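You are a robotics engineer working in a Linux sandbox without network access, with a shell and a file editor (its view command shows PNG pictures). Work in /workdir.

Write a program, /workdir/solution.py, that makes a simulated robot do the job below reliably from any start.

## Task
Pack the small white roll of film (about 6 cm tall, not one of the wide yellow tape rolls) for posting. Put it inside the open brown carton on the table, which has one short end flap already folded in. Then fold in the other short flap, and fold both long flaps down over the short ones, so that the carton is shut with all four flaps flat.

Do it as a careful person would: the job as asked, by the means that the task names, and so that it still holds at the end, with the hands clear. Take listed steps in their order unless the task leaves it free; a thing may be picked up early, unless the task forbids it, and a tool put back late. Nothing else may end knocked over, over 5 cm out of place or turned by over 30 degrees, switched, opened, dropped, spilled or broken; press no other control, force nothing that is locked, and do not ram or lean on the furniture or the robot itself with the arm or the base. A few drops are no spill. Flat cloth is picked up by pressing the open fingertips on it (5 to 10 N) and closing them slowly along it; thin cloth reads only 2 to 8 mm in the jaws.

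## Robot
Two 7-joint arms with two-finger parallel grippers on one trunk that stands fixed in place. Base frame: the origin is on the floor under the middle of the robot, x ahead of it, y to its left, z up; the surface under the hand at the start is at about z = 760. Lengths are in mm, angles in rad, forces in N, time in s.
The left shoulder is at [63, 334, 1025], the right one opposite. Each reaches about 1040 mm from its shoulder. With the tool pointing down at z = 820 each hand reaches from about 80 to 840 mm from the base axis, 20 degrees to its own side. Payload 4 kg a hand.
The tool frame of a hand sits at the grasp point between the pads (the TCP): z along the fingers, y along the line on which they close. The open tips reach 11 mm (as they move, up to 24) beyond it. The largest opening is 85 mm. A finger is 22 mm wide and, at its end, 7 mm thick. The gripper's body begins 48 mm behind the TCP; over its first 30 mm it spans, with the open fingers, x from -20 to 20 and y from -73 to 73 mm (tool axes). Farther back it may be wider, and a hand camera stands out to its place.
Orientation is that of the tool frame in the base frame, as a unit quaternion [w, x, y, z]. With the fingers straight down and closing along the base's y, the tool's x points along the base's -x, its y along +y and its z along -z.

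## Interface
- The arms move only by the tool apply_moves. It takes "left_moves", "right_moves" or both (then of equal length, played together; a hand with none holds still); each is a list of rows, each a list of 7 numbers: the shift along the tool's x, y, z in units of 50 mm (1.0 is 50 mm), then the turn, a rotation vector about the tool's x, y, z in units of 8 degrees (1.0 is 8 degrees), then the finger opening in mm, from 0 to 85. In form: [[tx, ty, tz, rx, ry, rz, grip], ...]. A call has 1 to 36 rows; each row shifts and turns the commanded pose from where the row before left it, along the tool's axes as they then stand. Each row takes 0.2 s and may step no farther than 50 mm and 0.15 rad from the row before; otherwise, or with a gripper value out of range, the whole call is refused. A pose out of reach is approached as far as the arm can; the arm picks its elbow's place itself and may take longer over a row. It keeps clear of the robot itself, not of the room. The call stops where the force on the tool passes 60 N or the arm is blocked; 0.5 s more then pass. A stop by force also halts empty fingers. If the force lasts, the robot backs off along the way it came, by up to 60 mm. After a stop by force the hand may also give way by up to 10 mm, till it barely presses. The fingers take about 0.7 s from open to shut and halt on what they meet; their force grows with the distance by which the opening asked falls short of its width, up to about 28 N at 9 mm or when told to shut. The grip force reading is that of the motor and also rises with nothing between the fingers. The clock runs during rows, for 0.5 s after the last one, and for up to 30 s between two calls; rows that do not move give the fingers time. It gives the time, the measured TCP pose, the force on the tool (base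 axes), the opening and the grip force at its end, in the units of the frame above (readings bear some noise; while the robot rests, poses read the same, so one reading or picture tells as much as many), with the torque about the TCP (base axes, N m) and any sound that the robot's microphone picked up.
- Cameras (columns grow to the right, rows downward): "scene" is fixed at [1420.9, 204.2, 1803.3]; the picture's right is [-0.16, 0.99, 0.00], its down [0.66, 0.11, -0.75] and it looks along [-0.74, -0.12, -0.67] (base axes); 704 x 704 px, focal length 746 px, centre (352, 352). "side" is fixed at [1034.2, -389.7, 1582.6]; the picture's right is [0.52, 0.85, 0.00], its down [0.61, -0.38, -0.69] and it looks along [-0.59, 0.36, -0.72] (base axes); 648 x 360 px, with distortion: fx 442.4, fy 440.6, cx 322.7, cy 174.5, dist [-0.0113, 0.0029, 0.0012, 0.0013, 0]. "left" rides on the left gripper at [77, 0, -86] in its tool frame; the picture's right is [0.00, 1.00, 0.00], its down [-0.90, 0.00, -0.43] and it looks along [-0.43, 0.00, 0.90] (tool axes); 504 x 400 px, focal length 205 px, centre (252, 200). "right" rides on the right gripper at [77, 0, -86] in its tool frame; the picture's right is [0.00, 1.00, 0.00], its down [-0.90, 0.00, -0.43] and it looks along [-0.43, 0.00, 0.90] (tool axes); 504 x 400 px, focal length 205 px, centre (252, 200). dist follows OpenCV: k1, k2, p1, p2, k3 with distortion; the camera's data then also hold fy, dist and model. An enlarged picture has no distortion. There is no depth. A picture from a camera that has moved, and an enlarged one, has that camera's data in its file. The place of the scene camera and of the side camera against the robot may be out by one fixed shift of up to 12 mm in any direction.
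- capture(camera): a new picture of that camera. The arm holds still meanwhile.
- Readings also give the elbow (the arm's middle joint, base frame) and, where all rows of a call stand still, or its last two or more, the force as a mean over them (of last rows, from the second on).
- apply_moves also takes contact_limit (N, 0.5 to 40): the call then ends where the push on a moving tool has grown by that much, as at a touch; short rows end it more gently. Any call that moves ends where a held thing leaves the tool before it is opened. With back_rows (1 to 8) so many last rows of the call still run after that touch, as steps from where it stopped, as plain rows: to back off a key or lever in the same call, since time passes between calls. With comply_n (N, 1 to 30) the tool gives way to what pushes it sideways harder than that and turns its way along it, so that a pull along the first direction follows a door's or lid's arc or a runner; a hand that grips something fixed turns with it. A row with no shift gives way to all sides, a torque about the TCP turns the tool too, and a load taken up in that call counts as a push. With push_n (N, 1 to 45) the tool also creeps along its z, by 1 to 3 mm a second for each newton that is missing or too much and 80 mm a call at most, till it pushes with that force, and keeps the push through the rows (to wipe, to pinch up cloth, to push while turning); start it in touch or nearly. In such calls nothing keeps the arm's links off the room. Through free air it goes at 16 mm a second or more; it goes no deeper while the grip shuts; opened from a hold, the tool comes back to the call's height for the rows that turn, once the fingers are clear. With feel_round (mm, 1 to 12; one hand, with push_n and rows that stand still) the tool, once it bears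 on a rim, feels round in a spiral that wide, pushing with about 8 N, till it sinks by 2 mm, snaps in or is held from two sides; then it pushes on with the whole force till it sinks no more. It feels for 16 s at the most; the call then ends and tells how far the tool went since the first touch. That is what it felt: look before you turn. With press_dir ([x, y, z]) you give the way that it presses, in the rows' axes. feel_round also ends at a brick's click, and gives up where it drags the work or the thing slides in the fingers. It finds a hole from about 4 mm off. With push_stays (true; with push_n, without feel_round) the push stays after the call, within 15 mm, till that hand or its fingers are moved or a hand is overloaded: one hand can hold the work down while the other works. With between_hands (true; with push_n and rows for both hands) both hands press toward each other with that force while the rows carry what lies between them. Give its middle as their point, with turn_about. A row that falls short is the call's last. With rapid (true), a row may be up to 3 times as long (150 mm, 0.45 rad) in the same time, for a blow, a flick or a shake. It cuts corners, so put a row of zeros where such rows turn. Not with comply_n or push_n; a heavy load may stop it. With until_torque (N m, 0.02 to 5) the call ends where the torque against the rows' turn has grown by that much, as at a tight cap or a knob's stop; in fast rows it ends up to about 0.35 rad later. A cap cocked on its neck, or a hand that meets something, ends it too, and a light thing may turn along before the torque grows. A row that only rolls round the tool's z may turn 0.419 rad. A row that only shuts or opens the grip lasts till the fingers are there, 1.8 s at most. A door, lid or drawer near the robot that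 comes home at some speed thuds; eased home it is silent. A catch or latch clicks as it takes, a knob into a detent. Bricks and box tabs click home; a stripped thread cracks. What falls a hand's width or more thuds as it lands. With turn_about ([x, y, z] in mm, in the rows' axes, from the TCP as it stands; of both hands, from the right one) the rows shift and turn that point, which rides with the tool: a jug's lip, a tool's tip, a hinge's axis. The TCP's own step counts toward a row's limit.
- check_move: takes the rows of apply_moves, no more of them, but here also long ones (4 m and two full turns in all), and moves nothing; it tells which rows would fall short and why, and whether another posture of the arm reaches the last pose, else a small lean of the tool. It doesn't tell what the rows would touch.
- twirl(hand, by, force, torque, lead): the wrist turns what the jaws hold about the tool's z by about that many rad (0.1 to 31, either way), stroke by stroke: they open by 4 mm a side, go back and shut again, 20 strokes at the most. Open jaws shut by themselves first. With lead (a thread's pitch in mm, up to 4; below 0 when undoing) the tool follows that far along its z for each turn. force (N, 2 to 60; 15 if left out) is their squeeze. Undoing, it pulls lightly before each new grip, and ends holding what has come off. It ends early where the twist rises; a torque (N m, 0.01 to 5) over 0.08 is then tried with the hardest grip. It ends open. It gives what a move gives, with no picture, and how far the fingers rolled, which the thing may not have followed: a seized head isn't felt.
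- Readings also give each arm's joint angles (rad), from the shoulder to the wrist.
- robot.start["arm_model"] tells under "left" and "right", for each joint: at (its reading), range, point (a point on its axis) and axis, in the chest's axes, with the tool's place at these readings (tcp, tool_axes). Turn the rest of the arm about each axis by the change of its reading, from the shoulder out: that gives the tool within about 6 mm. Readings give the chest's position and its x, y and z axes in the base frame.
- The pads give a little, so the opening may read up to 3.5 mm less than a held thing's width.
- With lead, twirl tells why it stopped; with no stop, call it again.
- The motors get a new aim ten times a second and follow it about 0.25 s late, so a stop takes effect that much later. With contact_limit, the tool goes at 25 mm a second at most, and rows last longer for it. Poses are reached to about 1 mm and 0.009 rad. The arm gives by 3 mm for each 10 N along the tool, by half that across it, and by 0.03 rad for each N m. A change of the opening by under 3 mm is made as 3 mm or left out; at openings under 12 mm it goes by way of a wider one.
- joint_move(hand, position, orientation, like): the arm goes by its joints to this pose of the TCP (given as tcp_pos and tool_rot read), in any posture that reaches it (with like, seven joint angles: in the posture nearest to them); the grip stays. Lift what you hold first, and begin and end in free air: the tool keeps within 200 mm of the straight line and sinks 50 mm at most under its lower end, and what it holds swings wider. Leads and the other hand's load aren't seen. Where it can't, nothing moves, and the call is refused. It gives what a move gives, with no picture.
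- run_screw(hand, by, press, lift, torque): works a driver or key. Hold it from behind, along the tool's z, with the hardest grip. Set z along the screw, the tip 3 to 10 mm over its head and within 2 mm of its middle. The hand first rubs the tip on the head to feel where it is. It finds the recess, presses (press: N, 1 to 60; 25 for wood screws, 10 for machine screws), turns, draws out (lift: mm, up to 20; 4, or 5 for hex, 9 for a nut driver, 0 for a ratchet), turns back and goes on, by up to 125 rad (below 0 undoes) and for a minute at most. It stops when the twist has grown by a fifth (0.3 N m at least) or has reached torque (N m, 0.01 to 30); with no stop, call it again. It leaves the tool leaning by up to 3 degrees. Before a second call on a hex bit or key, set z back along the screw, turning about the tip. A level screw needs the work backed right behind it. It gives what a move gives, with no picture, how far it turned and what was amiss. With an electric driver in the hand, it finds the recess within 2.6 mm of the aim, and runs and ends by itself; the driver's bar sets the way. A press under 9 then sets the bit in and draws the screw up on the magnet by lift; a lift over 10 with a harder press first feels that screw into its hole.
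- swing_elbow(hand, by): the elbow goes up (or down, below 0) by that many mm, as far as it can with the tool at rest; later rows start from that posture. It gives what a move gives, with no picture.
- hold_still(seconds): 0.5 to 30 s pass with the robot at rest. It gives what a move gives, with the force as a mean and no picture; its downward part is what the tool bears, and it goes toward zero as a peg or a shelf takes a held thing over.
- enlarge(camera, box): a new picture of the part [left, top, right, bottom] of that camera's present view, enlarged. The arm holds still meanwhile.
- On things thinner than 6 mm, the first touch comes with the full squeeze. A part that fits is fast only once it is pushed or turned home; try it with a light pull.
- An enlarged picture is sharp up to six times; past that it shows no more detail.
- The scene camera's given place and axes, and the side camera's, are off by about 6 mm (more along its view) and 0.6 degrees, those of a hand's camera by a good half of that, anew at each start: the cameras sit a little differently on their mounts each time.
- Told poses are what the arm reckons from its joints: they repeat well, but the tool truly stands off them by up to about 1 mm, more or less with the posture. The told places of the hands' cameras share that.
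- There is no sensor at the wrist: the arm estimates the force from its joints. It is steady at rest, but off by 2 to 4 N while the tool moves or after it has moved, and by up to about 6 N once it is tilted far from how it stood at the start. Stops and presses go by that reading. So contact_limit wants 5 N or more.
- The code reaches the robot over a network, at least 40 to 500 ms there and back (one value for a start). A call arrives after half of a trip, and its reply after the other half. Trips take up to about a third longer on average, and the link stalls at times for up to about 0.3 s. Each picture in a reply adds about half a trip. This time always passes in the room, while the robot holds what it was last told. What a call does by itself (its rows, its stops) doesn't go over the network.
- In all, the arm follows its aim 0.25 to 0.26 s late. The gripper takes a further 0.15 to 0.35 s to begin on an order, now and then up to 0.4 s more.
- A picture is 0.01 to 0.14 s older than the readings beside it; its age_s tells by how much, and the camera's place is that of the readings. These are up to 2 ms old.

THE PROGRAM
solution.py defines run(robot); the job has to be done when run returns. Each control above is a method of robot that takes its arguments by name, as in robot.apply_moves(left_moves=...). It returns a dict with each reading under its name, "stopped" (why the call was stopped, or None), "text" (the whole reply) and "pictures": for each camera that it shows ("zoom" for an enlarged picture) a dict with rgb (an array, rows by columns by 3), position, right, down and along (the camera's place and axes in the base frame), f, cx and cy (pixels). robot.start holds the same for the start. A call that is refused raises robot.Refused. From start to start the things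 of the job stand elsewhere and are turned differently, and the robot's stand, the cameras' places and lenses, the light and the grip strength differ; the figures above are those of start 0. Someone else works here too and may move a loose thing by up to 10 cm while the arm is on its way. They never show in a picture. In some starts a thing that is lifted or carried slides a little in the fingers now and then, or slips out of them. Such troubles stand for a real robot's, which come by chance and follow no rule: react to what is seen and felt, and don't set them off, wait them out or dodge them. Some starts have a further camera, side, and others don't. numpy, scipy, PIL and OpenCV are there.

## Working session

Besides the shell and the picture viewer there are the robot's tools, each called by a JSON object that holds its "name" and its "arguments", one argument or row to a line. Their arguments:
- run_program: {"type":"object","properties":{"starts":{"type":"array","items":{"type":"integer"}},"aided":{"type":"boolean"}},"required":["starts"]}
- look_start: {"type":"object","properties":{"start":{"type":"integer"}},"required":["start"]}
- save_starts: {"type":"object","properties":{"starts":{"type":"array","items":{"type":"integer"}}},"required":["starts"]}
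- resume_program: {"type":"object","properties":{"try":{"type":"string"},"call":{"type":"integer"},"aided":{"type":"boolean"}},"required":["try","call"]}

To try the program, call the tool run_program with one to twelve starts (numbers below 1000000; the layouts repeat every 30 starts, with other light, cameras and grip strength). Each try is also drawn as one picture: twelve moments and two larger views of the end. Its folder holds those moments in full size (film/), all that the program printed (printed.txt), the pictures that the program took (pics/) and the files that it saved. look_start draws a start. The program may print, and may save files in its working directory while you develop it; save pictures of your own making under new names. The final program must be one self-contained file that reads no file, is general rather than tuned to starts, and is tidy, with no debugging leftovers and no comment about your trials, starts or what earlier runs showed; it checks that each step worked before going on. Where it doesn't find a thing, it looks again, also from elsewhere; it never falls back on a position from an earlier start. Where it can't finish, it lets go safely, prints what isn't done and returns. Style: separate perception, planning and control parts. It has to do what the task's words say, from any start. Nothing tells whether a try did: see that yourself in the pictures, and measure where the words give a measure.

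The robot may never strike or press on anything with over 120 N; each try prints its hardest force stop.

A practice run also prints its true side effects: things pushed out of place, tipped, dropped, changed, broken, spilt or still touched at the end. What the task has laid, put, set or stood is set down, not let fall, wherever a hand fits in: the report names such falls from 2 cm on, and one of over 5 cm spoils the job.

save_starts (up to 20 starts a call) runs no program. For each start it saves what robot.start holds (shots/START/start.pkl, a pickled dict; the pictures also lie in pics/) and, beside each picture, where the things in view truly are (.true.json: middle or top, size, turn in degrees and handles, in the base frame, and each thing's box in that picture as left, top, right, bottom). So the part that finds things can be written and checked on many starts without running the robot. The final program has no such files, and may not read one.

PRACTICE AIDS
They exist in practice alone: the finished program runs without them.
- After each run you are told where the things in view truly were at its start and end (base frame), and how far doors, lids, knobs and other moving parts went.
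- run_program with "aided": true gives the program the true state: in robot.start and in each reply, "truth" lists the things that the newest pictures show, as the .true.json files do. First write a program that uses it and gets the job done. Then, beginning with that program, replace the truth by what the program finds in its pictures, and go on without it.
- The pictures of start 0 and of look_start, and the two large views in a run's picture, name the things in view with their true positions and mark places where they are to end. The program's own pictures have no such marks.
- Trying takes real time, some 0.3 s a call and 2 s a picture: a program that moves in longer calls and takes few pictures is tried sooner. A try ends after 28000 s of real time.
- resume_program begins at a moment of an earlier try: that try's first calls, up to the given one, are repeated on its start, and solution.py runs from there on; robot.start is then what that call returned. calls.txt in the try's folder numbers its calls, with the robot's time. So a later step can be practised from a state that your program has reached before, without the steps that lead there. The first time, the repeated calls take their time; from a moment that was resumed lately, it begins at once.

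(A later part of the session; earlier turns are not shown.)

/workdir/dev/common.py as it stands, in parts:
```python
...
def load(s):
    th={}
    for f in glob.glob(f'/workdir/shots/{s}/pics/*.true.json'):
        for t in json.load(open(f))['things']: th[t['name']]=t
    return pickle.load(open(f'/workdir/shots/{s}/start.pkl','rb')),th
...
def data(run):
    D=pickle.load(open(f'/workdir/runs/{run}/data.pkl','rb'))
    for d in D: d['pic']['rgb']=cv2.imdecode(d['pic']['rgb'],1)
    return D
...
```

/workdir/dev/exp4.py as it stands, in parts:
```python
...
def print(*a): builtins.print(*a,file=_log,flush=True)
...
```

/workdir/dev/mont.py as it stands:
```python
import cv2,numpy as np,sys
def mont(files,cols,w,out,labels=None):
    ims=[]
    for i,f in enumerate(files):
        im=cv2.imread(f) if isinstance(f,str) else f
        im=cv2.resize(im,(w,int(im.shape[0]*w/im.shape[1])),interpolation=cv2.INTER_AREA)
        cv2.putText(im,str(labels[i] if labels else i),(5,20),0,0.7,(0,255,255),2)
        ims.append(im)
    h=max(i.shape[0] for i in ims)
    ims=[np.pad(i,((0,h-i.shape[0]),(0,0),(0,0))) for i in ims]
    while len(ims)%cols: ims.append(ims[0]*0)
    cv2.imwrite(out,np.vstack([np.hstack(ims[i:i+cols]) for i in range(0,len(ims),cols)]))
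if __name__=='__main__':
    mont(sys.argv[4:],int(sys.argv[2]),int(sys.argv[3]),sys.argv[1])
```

View /workdir/runs/027_start0/film.png

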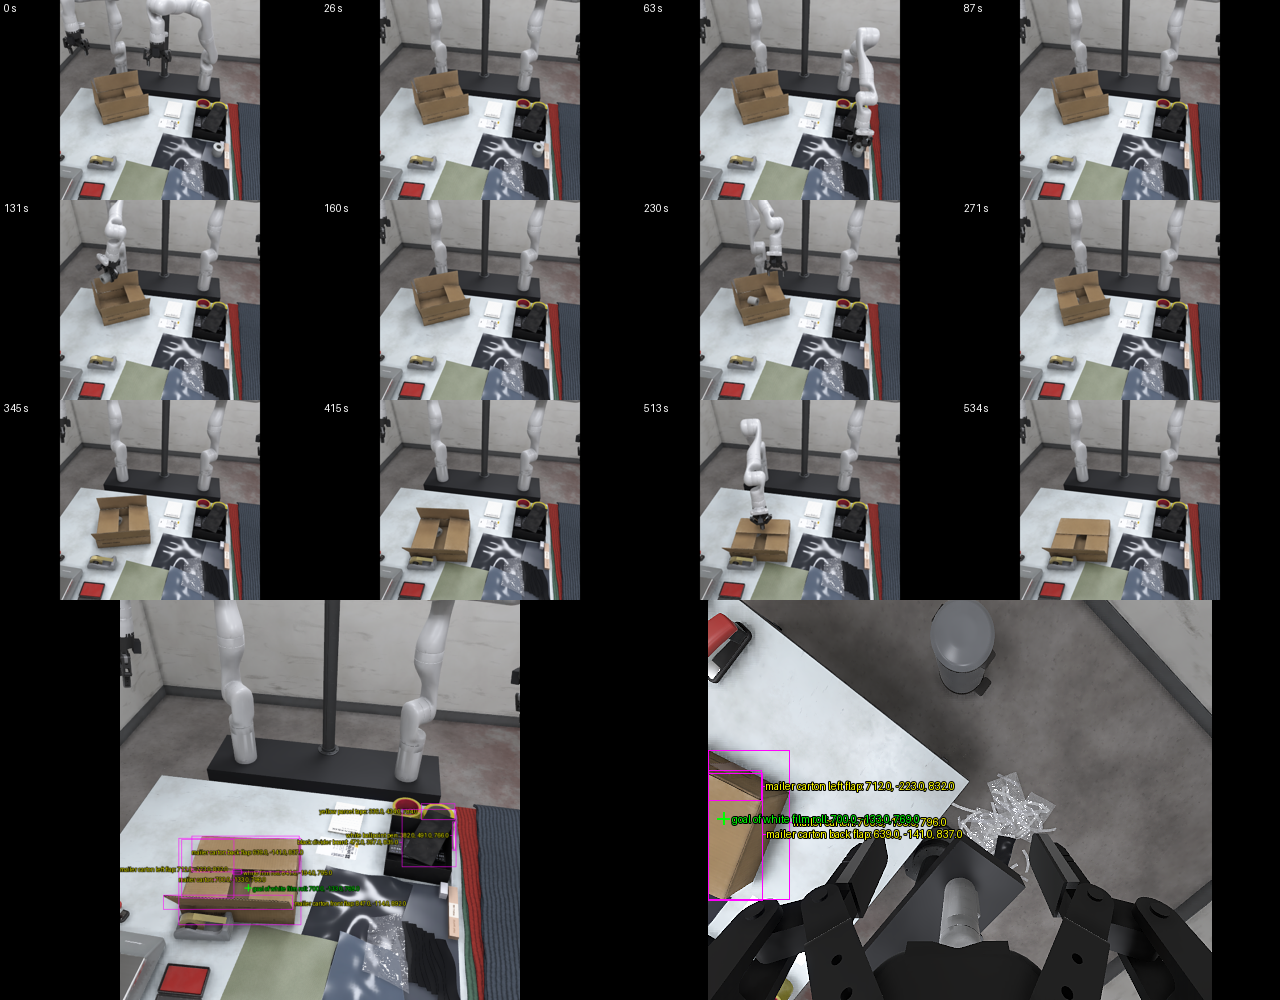

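```bash
cd /workdir; cat dev/resume.py; sed -n '122,131p' runs/027_start0/calls.txt | cut -c1-200; grep -n -A8 'plan_fold' runs/026_start0/log.txt | sed 's/^      /  /; s/apply //' | cut -c1-200 | sed -n 10,22p; python - <<'EOF'
import sys;sys.path.insert(0,'dev')
from common import *
for run in('026_start0','027_start0'):
    print(run)
    for d in pickle.load(open(f'runs/{run}/data.pkl','rb')):
        t=d['truth']
        if 'mailer carton' in d['fresh'] and d['cam'] in('right','left'): print(d['n'],d['tag'],t['mailer carton']['centre'],t['mailer carton']['yaw'],t['mailer carton'].get('tilt'),[t.get(f'mailer carton {k} flap',{}).get('now') for k in('right','left','back','front')])
EOF
```

```text
_BASE={'stopped': None, 'time_s': 0.0, 'left_tcp_pos': [518.9, 451.0, 1063.0], 'left_tool_rot': [0.001, 0.0, 1.0, 0.0], 'left_force': [0.0, 0.0, 0.0], 'left_ft_torque': [0.0, 0.0, 0.0], 'left_width': 85.2, 'left_finger_force': 0.0, 'left_joint angles': [0.079, 0.419, 0.539, 1.318, -0.211, 1.461, -2.698], 'left_elbow': [233.9, 322.9, 1407.9], 'right_tcp_pos': [400.2, -413.1, 1132.0], 'right_tool_rot': [0.0, 0.0, 1.0, 0.0], 'right_force': [0.0, 0.0, 0.0], 'right_ft_torque': [0.0, 0.0, 0.0], 'right_width': 85.2, 'right_finger_force': 0.0, 'right_joint angles': [0.653, 0.105, 1.021, 1.518, -0.089, 1.569, -2.775], 'right_elbow': [103.9, -307.1, 1443.2], 'chest position': [-0.1, 0.1, 1024.8], 'chest axes': [[1.0, 0.0, 0.0], [0.0, 1.0, 0.0], [0.0, 0.0, 1.0]], 'arm_model': {'left': {'at': [0.07889, 0.41836, 0.53878, 1.31755, -0.21171, 1.46067, -2.69793], 'range': [[-3.05433, 3.05433], [-2.19911, 2.19911], [-3.05433, 3.05433], [0.03491, 2.53073], [-3.05433, 3.05433], [-2.04204, 2.04204], [-3.05433, 3.05433]], 'point': [[60.0, 330.0, -128.4], [60.4, 335.4, 0.0], [146.1, 335.0, 192.2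], [233.9, 322.6, 383.1], [423.5, 406.0, 359.2], [518.6, 451.1, 347.7], [518.9, 451.0, 180.2]], 'axis': [[0.0, 0.0, -1.0], [0.0787, 0.9969, 0.0], [0.405, -0.032, 0.9138], [-0.3998, 0.8926, 0.2084], [0.8975, 0.4274, -0.1086], [-0.43, 0.9028, -0.0004], [0.0014, 0.0002, -1.0]], 'slides': [False, False, False, False, False, False, False], 'tcp': [519.1, 451.0, 38.2], 'tool_axes': [[-1.0, -0.0008, -0.0014], [-0.0008, 1.0, 0.0002], [0.0014, 0.0002, -1.0]]}, 'right': {'at': [0.65206, 0.10472, 1.02119, 1.51826, -0.08971, 1.5687, -2.77507], 'range': [[-3.05433, 3.05433], [-2.19911, 2.19911], [-3.05433, 3.05433], [0.03491, 2.53073], [-3.05433, 3.05433], [-2.04204, 2.04204], [-3.05433, 3.05433]], 'point': [[60.0, -330.0, -128.4], [63.3, -334.3, 0.0], [84.6, -326.0, 209.2], [104.4, -306.7, 417.9], [301.2, -375.5, 416.8], [400.2, -413.4, 416.6], [400.2, -413.1, 249.1]], 'axis': [[0.0, 0.0, 1.0], [-0.6068, 0.7948, 0.0], [-0.0831, -0.0635, -0.9945], [0.3571, 0.9298, -0.0892], [-0.9334, 0.3587, 0.0024], [0.3587, 0.9335, 0.0003], [0.0002, -0.0004, 1.0]], 'slides': [False, False, False, False, False, False, False], 'tcp': [400.2, -413.1, 107.1], 'tool_axes': [[-1.0, 0.0004, 0.0002], [0.0004, 1.0, 0.0004], [-0.0002, 0.0004, -1.0]]}}}
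_run2=run
class _Res:
    def __init__(s,r):
        s.r=r;s.Refused=r.Refused;o=r.hold_still(seconds=0.5)
        s.start={**_BASE,**r.start,**o,'arm_model':_BASE['arm_model'],'pictures':{c:r.capture(camera=c)['pictures'][c] for c in('scene','side')}}
    def __getattr__(s,n): return getattr(s.r,n)
def run(robot): _run2(_Res(robot))
122 271.6 s capture
123 275.4 s joint_move
124 277.6 s apply_moves
125 277.6 s capture
126 281.5 s apply_moves
127 282.9 s joint_move
128 282.9 s capture
129 288.4 s apply_moves
130 296.1 s apply_moves
131 297.5 s apply_moves
--
147:plan_fold -> [Pose[ 248. -302.  964.]lean0, Pose[ 279. -285.  964.]lean0, Pose[ 292. -278.  965.]lean0, Pose[ 305. -271.  963.]lean0] (0.0s)
148-      99 206.8 right [359.6, -237.6, 1147.6] w 0.0 23.1 F [1.0, -0.4, -1.5] ([426.0, -221.0, 795.0], 90)  
149-      100 joint 208.3 right [248.1, -301.8, 1080.1] w 0.0 22.5 F [0.6, 0.6, -0.7] ([426.0, -221.0, 795.0], 90)  
150-      101 pic right 33 ([426.0, -221.0, 795.0], 90, -136.0)
151-carton_moved -> False (0.2s)
152-      102 213.8 right [247.5, -301.9, 964.4] w 0.0 22.7 F [-0.8, 0.6, -0.2] ([426.0, -221.0, 795.0], 90)  
153-      103 221.6 right [373.9, -233.9, 895.8] w 0.0 22.8 F [1.2, -0.9, 0.3] ([426.0, -221.0, 795.0], 90)  
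154-      104 223.2 right [377.7, -232.4, 872.1] w 0.0 22.3 F [1.7, -0.6, 1.2] ([426.0, -221.0, 795.0], 90)  
155-      105 225.4 right [378.2, -231.3, 862.5] w 0.0 17.8 F [0.5, -1.2, 0.4] ([426.0, -221.0, 795.0], 90) stopped in row 8 (right hand): the force on the tool changed by as muc ['heard: thud']
--
167:plan_fold -> [Pose[ 564. -130.  963.]lean0, Pose[ 534. -147.  963.]lean0, Pose[ 521. -154.  964.]lean0, Pose[ 507. -161.  963.]lean0] (0.0s)
168-      114 242.6 right [356.9, -232.5, 1148.3] w 0.0 20.8 F [0.4, -0.4, -1.0] ([426.0, -221.0, 795.0], 90)  
026_start0
0 start [407.0, -222.0, 796.0] 118.0 0 [-90.0, 7.0, 4.0, 6.0]
0 start [407.0, -222.0, 796.0] 118.0 0 [-90.0, 7.0, 4.0, 6.0]
6 locate_carton [407.0, -222.0, 796.0] 118.0 0 [-90.0, 7.0, 4.0, 6.0]
12 inspect [407.0, -222.0, 796.0] 118.0 0 [-90.0, 7.0, 4.0, 6.0]
14 inspect [407.0, -222.0, 796.0] 118.0 0 [-90.0, 7.0, 4.0, 6.0]
19 close_in [407.0, -222.0, 796.0] 118.0 0 [-90.0, 7.0, 4.0, 6.0]
21 close_in [407.0, -222.0, 796.0] 118.0 0 [-90.0, 7.0, 4.0, 6.0]
24 close_in [407.0, -222.0, 796.0] 118.0 0 [-90.0, 7.0, 4.0, 6.0]
38 locate_carton [407.0, -222.0, 796.0] 118.0 0 [-90.0, 7.0, 4.0, 6.0]
41 inspect [407.0, -222.0, 796.0] 118.0 0 [-90.0, 7.0, 4.0, 6.0]
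43 inspect [407.0, -222.0, 796.0] 118.0 0 [-90.0, 7.0, 4.0, 6.0]
48 close_in [407.0, -222.0, 796.0] 118.0 0 [-90.0, 7.0, 4.0, 6.0]
50 close_in [407.0, -222.0, 796.0] 118.0 0 [-90.0, 7.0, 4.0, 6.0]
57 carton_moved [407.0, -222.0, 796.0] 118.0 0 [-90.0, 7.0, 4.0, 6.0]
73 locate_carton [407.0, -222.0, 796.0] 118.0 0 [-90.0, 7.0, 4.0, 6.0]
76 inspect [407.0, -222.0, 796.0] 118.0 0 [-90.0, 7.0, 4.0, 6.0]
78 inspect [407.0, -222.0, 796.0] 118.0 0 [-90.0, 7.0, 4.0, 6.0]
84 locate_carton [407.0, -222.0, 796.0] 118.0 0 [-90.0, 7.0, 4.0, 6.0]
98 locate_carton [407.0, -222.0, 796.0] 119.0 0 [-90.0, -90.0, 4.0, 6.1]
101 carton_moved [407.0, -222.0, 796.0] 119.0 0 [-90.0, -90.0, 4.0, 6.1]
113 locate_carton [407.0, -222.0, 796.0] 119.0 0 [-90.0, -90.0, -90.0, 6.1]
116 carton_moved [407.0, -222.0, 796.0] 119.0 0 [-90.0, -90.0, -90.0, 6.1]
128 locate_carton [407.0, -222.0, 796.0] 119.0 0 [-90.0, -90.0, -90.0, -90.0]
027_start0
0 start [407.0, -222.0, 796.0] 118.0 0 [-90.0, 7.0, 4.0, 6.0]
0 start [407.0, -222.0, 796.0] 118.0 0 [-90.0, 7.0, 4.0, 6.0]
6 locate_carton [407.0, -222.0, 796.0] 118.0 0 [-90.0, 7.0, 4.0, 6.0]
12 inspect [407.0, -222.0, 796.0] 118.0 0 [-90.0, 7.0, 4.0, 6.0]
14 inspect [407.0, -222.0, 796.0] 118.0 0 [-90.0, 7.0, 4.0, 6.0]
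19 close_in [407.0, -222.0, 796.0] 118.0 0 [-90.0, 7.0, 4.0, 6.0]
21 close_in [407.0, -222.0, 796.0] 118.0 0 [-90.0, 7.0, 4.0, 6.0]
24 close_in [407.0, -222.0, 796.0] 118.0 0 [-90.0, 7.0, 4.0, 6.0]
38 locate_carton [407.0, -222.0, 796.0] 118.0 0 [-90.0, 7.0, 4.0, 6.0]
41 inspect [407.0, -222.0, 796.0] 118.0 0 [-90.0, 7.0, 4.0, 6.0]
43 inspect [407.0, -222.0, 796.0] 118.0 0 [-90.0, 7.0, 4.0, 6.0]
48 close_in [407.0, -222.0, 796.0] 118.0 0 [-90.0, 7.0, 4.0, 6.0]
50 close_in [407.0, -222.0, 796.0] 118.0 0 [-90.0, 7.0, 4.0, 6.0]
57 carton_moved [414.0, -217.0, 796.0] 119.0 0 [-72.7, 7.0, 3.9, 20.2]
73 locate_carton [414.0, -217.0, 796.0] 119.0 0 [-72.9, 7.0, 3.9, 20.3]
76 inspect [414.0, -217.0, 796.0] 119.0 0 [-72.9, 7.0, 3.9, 20.3]
78 inspect [414.0, -217.0, 796.0] 119.0 0 [-72.9, 7.0, 3.9, 20.3]
83 close_in [414.0, -217.0, 796.0] 119.0 0 [-72.9, 7.0, 3.9, 20.3]
85 close_in [414.0, -217.0, 796.0] 119.0 0 [-72.9, 7.0, 3.9, 20.3]
102 inspect [414.0, -217.0, 796.0] 119.0 0 [-73.1, 7.1, 3.9, 20.3]
104 inspect [414.0, -217.0, 796.0] 119.0 0 [-73.1, 7.1, 3.9, 20.3]
110 locate_carton [414.0, -217.0, 796.0] 119.0 0 [-73.1, 7.1, 3.9, 20.3]
113 carton_moved [414.0, -217.0, 796.0] 119.0 0 [-73.1, 7.1, 3.9, 20.3]
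125 locate_carton [414.0, -217.0, 796.0] 119.0 0 [-73.5, -90.0, 4.0, 20.5]
128 carton_moved [414.0, -217.0, 796.0] 119.0 0 [-73.5, -90.0, 4.0, 20.5]
139 locate_carton [505.0, -180.0, 796.0] 112.0 0 [-74.1, -90.0, -12.1, 21.7]
141 locate_carton [505.0, -180.0, 796.0] 112.0 0 [-74.1, -90.0, -12.1, 21.7]
144 carton_moved [505.0, -180.0, 796.0] 112.0 0 [-74.1, -90.0, -12.1, 21.7]
156 locate_carton [601.0, -152.0, 796.0] 106.0 0 [-74.9, -90.0, -12.7, 23.4]
158 locate_carton [601.0, -152.0, 796.0] 106.0 0 [-74.9, -90.0, -12.7, 23.4]
161 carton_moved [601.0, -152.0, 796.0] 106.0 0 [-74.9, -90.0, -12.7, 23.4]
172 locate_carton [602.0, -152.0, 796.0] 106.0 0 [-75.0, -90.0, -12.7, 23.4]
175 carton_moved [602.0, -152.0, 796.0] 106.0 0 [-75.0, -90.0, -12.7, 23.4]
187 locate_carton [700.0, -133.0, 796.0] 97.0 0 [-76.1, -90.0, -13.9, 25.0]
189 locate_carton [700.0, -133.0, 796.0] 97.0 0 [-76.1, -90.0, -13.9, 25.0]
192 carton_moved [700.0, -133.0, 796.0] 97.0 0 [-76.1, -90.0, -13.9, 25.0]
203 locate_carton [700.0, -133.0, 796.0] 97.0 0 [-90.0, -90.0, -13.9, 25.1]
206 carton_moved [700.0, -133.0, 796.0] 97.0 0 [-90.0, -90.0, -13.9, 25.1]
217 locate_carton [700.0, -133.0, 796.0] 97.0 0 [-90.0, -90.0, -13.9, 25.1]
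220 carton_moved [700.0, -133.0, 796.0] 97.0 0 [-90.0, -90.0, -13.9, 25.1]
232 locate_carton [700.0, -133.0, 796.0] 97.0 0 [-90.0, -90.0, -90.0, 25.3]
```

```bash
cd /workdir/dev; ls -la; cat build.sh; wc -l p*.py
```

```text
total 435184
drwxr-xr-x 2 agent agent      4096 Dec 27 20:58 .
drwxr-xr-x 8 agent agent      4096 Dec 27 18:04 ..
-rw-r--r-- 1 agent agent     97168 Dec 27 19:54 A20.npy
-rw-r--r-- 1 agent agent    790250 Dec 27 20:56 a.png
-rw-r--r-- 1 agent agent   1913744 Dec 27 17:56 b.png
-rw-r--r-- 1 agent agent       171 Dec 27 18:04 build.sh
-rw-r--r-- 1 agent agent  24961353 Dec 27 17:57 c2.pkl
-rw-r--r-- 1 agent agent  35964742 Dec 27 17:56 cands.pkl
-rw-r--r-- 1 agent agent      1875 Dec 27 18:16 common.py
-rw-r--r-- 1 agent agent      2212 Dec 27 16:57 exp2.py
-rw-r--r-- 1 agent agent      3911 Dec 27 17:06 exp3.py
-rw-r--r-- 1 agent agent      3704 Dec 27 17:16 exp4.py
-rw-r--r-- 1 agent agent     60994 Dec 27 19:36 final_v1.py
-rw-r--r-- 1 agent agent       878 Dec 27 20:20 inject.py
-rw-r--r-- 1 agent agent      1986 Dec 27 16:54 lib0.py
-rw-r--r-- 1 agent agent   4401260 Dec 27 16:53 m_scene0.png
-rw-r--r-- 1 agent agent   4346119 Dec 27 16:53 m_scene12.png
-rw-r--r-- 1 agent agent   4262475 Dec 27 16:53 m_scene24.png
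-rw-r--r-- 1 agent agent       690 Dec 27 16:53 mont.py
-rw-r--r-- 1 agent agent       258 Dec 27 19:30 noside.py
-rw-r--r-- 1 agent agent     11169 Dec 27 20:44 p1_base.py
-rw-r--r-- 1 agent agent      5259 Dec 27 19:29 p2_view.py
-rw-r--r-- 1 agent agent      4094 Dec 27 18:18 p2b_carton.py
-rw-r--r-- 1 agent agent      9421 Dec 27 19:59 p2c_roll.py
-rw-r--r-- 1 agent agent     11766 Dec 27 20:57 p3_plan.py
-rw-r--r-- 1 agent agent     10615 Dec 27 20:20 p3_plan.v1
-rw-r--r-- 1 agent agent     21738 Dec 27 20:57 p4_ctl.py
-rw-r--r-- 1 agent agent     20790 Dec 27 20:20 p4_ctl.v1
-rw-r--r-- 1 agent agent     20903 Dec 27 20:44 p4_ctl.v2
-rw-r--r-- 1 agent agent      2662 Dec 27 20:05 resume.py
-rw-r--r-- 1 agent agent 368483324 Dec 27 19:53 rollviews.pkl
-rw-r--r-- 1 agent agent       141 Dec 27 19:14 scen.py
-rw-r--r-- 1 agent agent       213 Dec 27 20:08 scen2.py
-rw-r--r-- 1 agent agent       207 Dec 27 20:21 scen3.py
-rw-r--r-- 1 agent agent       340 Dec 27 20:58 scen4.py
-rw-r--r-- 1 agent agent       142 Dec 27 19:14 scen77.py
-rw-r--r-- 1 agent agent       208 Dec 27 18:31 show.sh
-rw-r--r-- 1 agent agent      2822 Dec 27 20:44 spy.py
-rw-r--r-- 1 agent agent       725 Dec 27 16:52 sum.py
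-rw-r--r-- 1 agent agent       243 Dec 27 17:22 t1.py
-rw-r--r-- 1 agent agent      1325 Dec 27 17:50 t10.py
-rw-r--r-- 1 agent agent       618 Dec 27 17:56 t11.py
-rw-r--r-- 1 agent agent      1183 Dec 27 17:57 t12.py
-rw-r--r-- 1 agent agent      1278 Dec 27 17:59 t13.py
-rw-r--r-- 1 agent agent       609 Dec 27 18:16 t14.py
-rw-r--r-- 1 agent agent      1015 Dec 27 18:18 t15.py
-rw-r--r-- 1 agent agent      1150 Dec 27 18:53 t16.py
-rw-r--r-- 1 agent agent      2004 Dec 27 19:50 t17.py
-rw-r--r-- 1 agent agent       876 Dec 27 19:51 t18.py
-rw-r--r-- 1 agent agent       864 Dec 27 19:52 t19.py
-rw-r--r-- 1 agent agent      1191 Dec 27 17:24 t2.py
-rw-r--r-- 1 agent agent      1124 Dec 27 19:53 t20.py
-rw-r--r-- 1 agent agent      1711 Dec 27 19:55 t21.py
-rw-r--r-- 1 agent agent      1617 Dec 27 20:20 t22.py
-rw-r--r-- 1 agent agent       875 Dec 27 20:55 t23.py
-rw-r--r-- 1 agent agent       753 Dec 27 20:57 t24.py
-rw-r--r-- 1 agent agent       588 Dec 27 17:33 t3.py
-rw-r--r-- 1 agent agent      1196 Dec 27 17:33 t4.py
-rw-r--r-- 1 agent agent       532 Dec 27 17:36 t5.py
-rw-r--r-- 1 agent agent      1151 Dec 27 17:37 t6.py
-rw-r--r-- 1 agent agent      1279 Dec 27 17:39 t7.py
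-rw-r--r-- 1 agent agent      1849 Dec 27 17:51 t8.py
-rw-r--r-- 1 agent agent      1154 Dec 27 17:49 t9.py
-rw-r--r-- 1 agent agent       502 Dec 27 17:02 tortho.py
-rw-r--r-- 1 agent agent      1309 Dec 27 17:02 tplan.py
cd /workdir/dev; cat p1_base.py p2_view.py p2b_carton.py p2c_roll.py p3_plan.py p4_ctl.py $1 > ../solution.py; python -m py_compile ../solution.py && wc -l ../solution.py
  273 p1_base.py
  109 p2_view.py
   80 p2b_carton.py
  165 p2c_roll.py
  231 p3_plan.py
  489 p4_ctl.py
 1347 total
```

```bash
cd /workdir/dev; cat p4_ctl.py
```

```text
# ======================================================================================
# Control: one hand
# ======================================================================================

class Hand:
    """The motions of one arm and its gripper, and its camera."""

    def __init__(self, robot, readings, side):
        self.robot, self.readings, self.side = robot, readings, side
        self.arm = ArmModel(robot.start["arm_model"][side], robot.start["chest position"])
        self.opening = OPEN_WIDTH

    @property
    def pose(self):
        w, x, y, z = self.readings[self.side + "_tool_rot"]
        return Pose(np.array(self.readings[self.side + "_tcp_pos"], float),
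                    Rotation.from_quat([x, y, z, w]).as_matrix())

    @property
    def width(self):
        return self.readings[self.side + "_width"]

    @property
    def push(self):
        return float(np.linalg.norm(self.readings[self.side + "_force"]))

    @property
    def holds_roll(self):
        return self.opening == GRIP_WIDTH and 2 * Roll.RADIUS - 8 < self.width < Roll.HEIGHT + 8

    def is_at(self, pose, within):
        here = self.pose
        twist = Rotation.from_matrix(here.axes.T @ pose.axes).magnitude()
        return np.linalg.norm(here.place - pose.place) < within and twist < 0.02 + within / 200

    def view(self):
        blocks = finger_blocks(self.pose, self.width)
        if self.holds_roll:
            blocks.append(self.pose.place + np.array(list(product((-33, 33), (-33, 33), (-20, 55)))) @ self.pose.axes.T)
        return View(self.robot.capture(camera=self.side)["pictures"][self.side], blocks)

    def _apply(self, rows, **options):
        """Play rows; returns why they were stopped, or None."""
        for first in range(0, len(rows), 36):
            reply = self.robot.apply_moves(**{self.side + "_moves": rows[first:first + 36]}, **options)
            self.readings.update(reply)
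            if reply["stopped"]:
                return reply["stopped"]
        return None

    def follow(self, poses, step=30.0, **options):
        """Go through poses along straight lines; returns why the hand was stopped, or None."""
        rows, here = [], self.pose
        for goal in poses:
            twist = Rotation.from_matrix(here.axes.T @ goal.axes).as_rotvec()
            count = int(max(np.linalg.norm(goal.place - here.place) / step, np.linalg.norm(twist) / 0.11)) + 1
            shift, axes = (goal.place - here.place) / count, here.axes
            for _ in range(count):
                rows.append([*map(float, shift @ axes / 50), *map(float, np.degrees(twist) / 8 / count), self.opening])
                axes = axes @ turn(twist, 1 / count)
            here = goal
        return self._apply(rows, **options)

    def go(self, pose, step=30.0):
        """Go to a pose through free air; returns whether the hand got there."""
        stopped = self.follow([pose], step)
        if not stopped and not self.is_at(pose, 4) and self.is_at(pose, 25):
            stopped = self.follow([pose], 10)
        return not stopped and self.is_at(pose, 7)

    def feel(self, pose, step=5.0):
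        """Go slowly towards a pose; returns whether something stopped the hand on the way.

        The force reading drifts, so a stop counts only if a second push gets no farther.
        """
        stopped_at = None
        for _ in range(6):
            if not self.follow([pose], step, contact_limit=7.0):
                return False
            if stopped_at is not None and np.linalg.norm(self.pose.place - stopped_at) < 3:
                break
            stopped_at, step = self.pose.place, 2.0
        return True

    def grip(self, opening):
        self.opening = float(opening)
        self._apply([[0.0] * 6 + [self.opening]] * 3)

    def rise(self, z=TRAVEL_Z):
        """Go straight up, as far towards z as the arm reaches."""
        way = [pose for pose in heights(self.pose, z, 12)[1:] if self.arm.slack(pose) > -0.1]
        if way and self.pose.place[2] < z - 10:
            self.follow(way[-1:])

    def travel(self, pose):
        """Take the empty hand to a pose by way of the travelling height, with the elbow up."""
        if self.is_at(pose, 4):
            return
        self.rise()
        above = pose.at_height(max(pose.place[2], TRAVEL_Z))
        if self.arm.slack(above) < -0.05:
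            above = look_pose(self.arm, at_height(pose.place, TABLE_Z), 420) or rest_pose(self.arm)
        x, y, z, w = Rotation.from_matrix(above.axes).as_quat().tolist()
        try:
            self.readings.update(self.robot.joint_move(hand=self.side, position=above.place.tolist(),
                                                       orientation=[w, x, y, z], like=self.arm.joints(above).tolist()))
        except self.robot.Refused:
            self.go(above)
        if not self.is_at(above, 25) or not (self.is_at(pose, 4) or self.go(pose)):
            raise Unfinished(f"the {self.side} hand did not get to {pose.place.round()}")

    def rest(self):
        if not self.is_at(rest_pose(self.arm), 25):
            self.travel(rest_pose(self.arm))


class Hands:
    """Both hands; one works while the other rests."""

    def __init__(self, robot):
        readings = dict(robot.start)
        self.both = [Hand(robot, readings, side) for side in HANDS]

    def other(self, hand):
        return self.both[hand is self.both[0]]

    def nearest_first(self, point):
        return sorted(self.both, key=lambda hand: apart(hand.arm.shoulder, point))

    def bring(self, hand, pose):
        self.other(hand).rest()
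        hand.travel(pose)

    def rest(self):
        for hand in sorted(self.both, key=lambda hand: -abs(hand.pose.place[1])):
            hand.rest()


# ======================================================================================
# Control: looking for things
# ======================================================================================

SURE_MATCH, LIKELY_MATCH = 0.5, 0.42
SURE_INSIDE = 0.35          # less will do inside the carton, where nothing else is pale
SEARCH_FEET = (TABLE_Z, TABLE_Z + 38, TABLE_Z + 75)     # the roll may rest on the table or on other things


class Scout:
    """Takes the cameras to where they are needed, and keeps track of the carton."""

    def __init__(self, robot, hands):
        self.robot, self.hands = robot, hands
        self.fixed_cameras = [name for name in ("scene", "side") if name in robot.start["pictures"]]
        self.carton = None
        self.doubted = None

    def far_views(self):
        self.hands.rest()
        return [View(self.robot.capture(camera=name)["pictures"][name]) for name in self.fixed_cameras]

    def hand_over(self, point, distance):
        """Bring the nearest hand's camera over a point; returns that hand, or None if none gets there."""
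        for hand in self.hands.nearest_first(point):
            pose = look_pose(hand.arm, point, distance)
            if pose is not None:
                self.hands.bring(hand, pose)
                if hand.opening != OPEN_WIDTH:
                    hand.grip(OPEN_WIDTH)
                return hand
        return None

    def sweep(self):
        """Views of the whole table within reach, each with the point that it looks at."""
        for y, x in product((0, 300, -300, 600, -600), (480, 780)):
            point = np.array([x, y, TABLE_Z])
            hand = self.hand_over(point, 430)
            if hand is not None:
                yield point, hand.view()

    def carton_guesses(self, far_views):
        if self.carton is not None:
            yield self.carton
        angles = (self.carton or Carton(0, 0, 0)).angles
        for view in chain(far_views, (view for _, view in self.sweep())):
            guess = search_carton(view, angles)
            if guess is not None and carton_match(view, guess) > 0.7:
                yield guess

    def locate_carton(self):
        """Find where the carton stands and how its flaps are."""
        far_views = self.far_views()
        for guess in self.carton_guesses(far_views):
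            for _ in range(2):
                hand = self.hand_over(guess.point(z=Carton.TOP), 420)
                seen = hand and measure_carton(guess, hand.view(), far_views)
                if seen is None:
                    break
                if apart(seen.point(), guess.point()) < 50:
                    self.carton = seen
                    return
                guess = seen
        raise Unfinished("the carton was not found")

    def carton_moved(self, hand):
        """Whether a hand over the carton sees it elsewhere; an alarm that measuring disproved is not repeated."""
        disproved = self.doubted is not None and self.carton.shift_from(self.doubted) < 12
        moved = not disproved and shows_elsewhere(hand.view(), self.carton)
        self.doubted = self.carton if moved else None
        return moved

    def inspect(self, point, radius):
        """Look for the roll near a point, closely and from two sides; returns the match and the roll."""
        hand = self.hand_over(at_height(point, TABLE_Z + 30), 320)
        if hand is None:
            return 0.0, None
        first = hand.view()
        fits = search_roll(first, point, radius, SEARCH_FEET, count=3)[:8]
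        if not fits or fits[0][0] < 0.3:
            return 0.0, None
        hand.go(second_look(hand.arm, hand.pose, fits[0][1], self.carton))
        second = hand.view()
        fits += search_roll(second, point, radius, SEARCH_FEET, count=3)[:8]
        return best_of_pair([first, second], [roll for _, roll in fits], self.carton)

    def roll_leads(self, last_seen):
        """Places where the roll may be, each with how far off it may be; the likeliest first."""
        if last_seen is not None:
            yield last_seen, 160
        fits = [fit for view in self.far_views() for fit in search_roll(view, np.array([450.0, 0, 0]), 750)]
        for match, roll in sorted(fits, key=lambda fit: -fit[0])[:5]:
            if match > 0.36:
                yield roll.centre, 100
        yield self.carton.point(-50), 130
        for point, view in self.sweep():
            for match, roll in search_roll(view, point, 220)[:2]:
                if match > 0.4:
                    yield roll.centre, 70

    def find_roll(self, last_seen=None):
        """The roll, or None if it shows nowhere."""
        best_match, best = LIKELY_MATCH, None
        for point, radius in self.roll_leads(last_seen):
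            match, roll = self.inspect(point, radius)
            if match > SURE_MATCH or (match > SURE_INSIDE and self.carton.holds(roll)):
                return roll
            if match > best_match:
                best_match, best = match, roll
        return best

    def relay_spots(self):
        """Lists of bare spots between the arms, each from another viewpoint."""
        for x, y in ((600, -40), (780, -120), (450, 40)):
            point = np.array([x, y, TABLE_Z])
            hand = self.hand_over(point, 430)
            if hand is not None:
                yield bare_spots(hand.view(), point, self.carton)


# ======================================================================================
# Control: the job
# ======================================================================================

HOVER = 55.0                # the hand halts this far over the roll, or with it over the place where it goes
LOW_LEAN = 0.48             # a hand that leans more comes low over what stands behind the roll


class Job:
    """Packs the roll and folds the flaps, checking each step and doing it again where it failed."""

    def __init__(self, robot):
        self.robot = robot
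        self.hands = Hands(robot)
        self.scout = Scout(robot, self.hands)
        self.failed_grasps = []
        self.lost_at = None
        self.trail = []
        self.packed = False

    @property
    def carton(self):
        return self.scout.carton

    def choose_grasp(self, roll, in_the_open):
        """A hand, its grasp, and the spot by way of which the roll goes (None: straight in); None if there is no way.

        Straight in comes first, unless the hand would lean low over things that may stand near the roll.
        Once a grasp has failed, the nearest hand comes first, as it comes down most steeply.
        """
        failed = [grasp for grasp in self.failed_grasps if apart(grasp.place, roll.centre) < 30]
        packers, nearest = self.hands.nearest_first(self.carton.point()), self.hands.nearest_first(roll.centre)
        ways = [(hand, True) for hand in packers] + [(hand, False) for hand in nearest if not self.packed]
        last_resort = None
        for hand, straight in sorted(ways, key=lambda way: bool(failed) and way[0] is not nearest[0]):
            if straight:
                plans = [(plan_packing(hand.arm, roll, self.carton, failed), None)]
            else:
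                plans = (plan_relay(hand.arm, packers[0].arm, roll, spots, self.carton, failed)
                         for spots in self.scout.relay_spots())
            for grasp, spot in plans:
                if grasp is None:
                    continue
                if in_the_open or not straight or grasp.lean < LOW_LEAN:
                    return hand, grasp, spot
                last_resort = last_resort or (hand, grasp, spot)
        return last_resort

    def grasp_on(self, roll, axes, gap=0.0):
        return grasp_pose(settled(roll, self.carton), axes).shifted(UP * gap)

    def close_in(self, hand, roll, axes):
        """Lower the open hand round the roll, or till it touches something; returns the roll as last seen.

        Losing sight of it ends the approach with None, unless it was lost and found again in this very place.
        Between the fingers only a standing roll can be made out, since a lying one mirrors the dark hand.
        """
        shaded = self.lost_at is not None and apart(self.lost_at, roll.centre) < 12
        self.hands.bring(hand, self.grasp_on(roll, axes, 170))
        hand.grip(OPEN_WIDTH)
        views = []
        for gap in (HOVER + 10, HOVER):
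            views.append(hand.view())
            roll = track_roll(views, roll) or (roll if shaded else None)
            if roll is None or hand.feel(self.grasp_on(roll, axes, gap)):
                return roll
        hand.feel(self.grasp_on(roll, axes))
        now = track_roll([hand.view()], roll) if roll.stands and not shaded else roll
        return roll if now is not None and apart(now.centre, roll.centre) < 9 else None

    def take(self, hand, roll, axes):
        """Grip the roll; returns it as gripped, or None."""
        seen = self.close_in(hand, roll, axes)
        self.lost_at = roll.centre if seen is None else None
        if seen is None:
            return None
        grasp = self.grasp_on(seen, axes)
        if hand.is_at(grasp, spare_depth(seen, axes)):
            hand.grip(GRIP_WIDTH)
        if not hand.holds_roll:
            self.failed_grasps.append(grasp)
            return None
        self.trail = [hand.pose.shifted(UP * HOVER)]
        return settled(seen, self.carton)

    def carry(self, hand, poses):
        """Take the held roll through poses; returns whether it got through them, still held."""
        for pose in poses:
            for _ in range(3):
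                arrived = hand.go(pose, step=22)
                if not arrived:
                    hand.grip(GRIP_WIDTH)
                if arrived or not hand.holds_roll or hand.push > 20:
                    break
            if not (arrived and hand.holds_roll):
                return False
            self.trail.append(pose)
        return True

    def set_down(self, hand, z):
        """Lower the hand till the roll bears on what is below, near z, and let go; returns whether that worked."""
        touched = hand.feel(hand.pose.at_height(z - 25), step=3)
        hand.grip(GRIP_WIDTH)
        if not (touched and hand.holds_roll):
            return False
        hand.grip(RELEASE_WIDTH)
        hand.go(hand.pose.shifted(UP * 70), step=15)
        return True

    def deliver(self, hand, roll, spot):
        """Bring the held roll to a spot or, with none, into the carton; returns whether it was set down there."""
        grasp = hand.pose
        goal = (plan_into_carton(hand.arm, grasp, roll, self.carton, least_room=10) if spot is None
                else plan_onto_table(hand.arm, grasp, roll, spot, self.carton, least_room=15))
        way = goal and plan_carry(hand.arm, grasp, goal, self.carton)
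        over_goal = way and self.carry(hand, way)
        moved = over_goal and spot is None and self.scout.carton_moved(hand)
        if over_goal and not moved and self.carry(hand, [goal.shifted(UP * HOVER)]):
            if self.set_down(hand, goal.place[2]):
                return True
        if not hand.holds_roll:
            print("The roll slipped out of the fingers; looking for it again.")
            return False
        print("The roll could not be set down as planned; putting it back.")
        if not moved:
            self.failed_grasps.append(grasp)
        self.put_back(hand)
        return False

    def put_back(self, hand):
        """Take the held roll back the way it came, as far as that way is free, and set it down."""
        self.carry(hand, self.trail[::-1])
        self.trail = self.trail[:1]
        if hand.holds_roll and not self.set_down(hand, self.trail[0].place[2] - HOVER) and hand.holds_roll:
            raise Unfinished("there was nothing to set the roll on")

    def pack_roll(self):
        """Bring the roll into the carton; one that fell in is set down afresh, if a hand fits round it."""
        self.scout.locate_carton()
        last_seen, delivered, tries_inside = None, False, 0
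        for _ in range(16):
            roll = self.scout.find_roll(last_seen)
            if roll is None:
                self.account_for_roll(last_seen)
                return
            self.packed = self.carton.holds(roll)
            tries_inside += self.packed
            done = self.packed and (delivered or tries_inside > 3)
            plan = None if done else self.choose_grasp(settled(roll, self.carton), in_the_open=delivered)
            if plan is None:
                break
            hand, grasp, spot = plan
            held = self.take(hand, roll, grasp.axes)
            if held is None:
                print("The roll was not gripped where it had been seen; looking for it again.")
                last_seen, delivered = roll.centre, False
                hand.grip(OPEN_WIDTH)
                continue
            self.packed = False
            delivered = self.deliver(hand, held, spot)
            last_seen = hand.pose.place
            if not delivered:
                self.scout.locate_carton()
        if not self.packed:
            raise Unfinished("the roll could not be brought into the carton")

    def account_for_roll(self, last_seen):
        """A roll that shows nowhere can only be under the folded flap if it was last within the carton's walls."""
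        self.packed = last_seen is not None and self.carton.opens_under(last_seen)
        if not self.packed:
            raise Unfinished("the roll of film was not found")
        print("The roll went into the carton and is nowhere outside it; the folded flap hides it.")

    def fold(self, name):
        """Push a flap over and press it home; the height of the touch tells how flat it lies."""
        for hand in self.hands.nearest_first(self.carton.point()):
            stroke = plan_fold(hand.arm, self.carton, name)
            if stroke is not None:
                break
        else:
            raise Unfinished(f"no hand can reach the {name}")
        hand.grip(0)
        self.hands.bring(hand, stroke[0].at_height(TRAVEL_Z))
        if self.scout.carton_moved(hand) or hand.feel(stroke[0]):
            return
        if hand.follow(stroke[1:], step=5, contact_limit=15.0):
            return
        home = fingertip_on(self.carton.flap(name), FLAT, stroke[-1].axes, PRESS_RADIUS)
        if hand.feel(home.shifted(-UP * 12), step=2):
            rise = max(hand.pose.place[2] - home.place[2], 0.0)
            self.scout.carton = self.carton.folded(name, FLAT + rise / PRESS_RADIUS)

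    def flaps_up(self):
        return [name for name in (SHUT_END, OPEN_END, SIDE_A, SIDE_B) if not self.carton.is_flat(name)]

    def shut_carton(self):
        for _ in range(9):
            self.scout.locate_carton()
            flaps = self.flaps_up()
            if not flaps:
                return
            if flaps[0] in (SHUT_END, OPEN_END) and not {SIDE_A, SIDE_B} <= set(flaps):
                raise Unfinished("a long flap is down while a short one is not")
            self.fold(flaps[0])
        raise Unfinished("the flaps did not stay flat")

    def not_done(self):
        left = [] if self.packed else ["put the roll into the carton"]
        return left + ["fold the " + name for name in (self.flaps_up() if self.carton else (OPEN_END, SIDE_A, SIDE_B))]

    def withdraw(self):
        """Set down what is still held, and take the hands clear."""
        for hand in self.hands.both:
            if hand.holds_roll:
                self.put_back(hand)
        self.hands.rest()


def run(robot):
    job = Job(robot)
    try:
        job.pack_roll()
        job.shut_carton()
        print("The roll is packed and the carton is shut.")
    except (Unfinished, robot.Refused) as trouble:
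        print(f"Stopped: {trouble}. Not done: {'; '.join(job.not_done())}.")
    try:
        job.withdraw()
    except (Unfinished, robot.Refused) as trouble:
        print(f"The hands could not be taken clear: {trouble}.")
```

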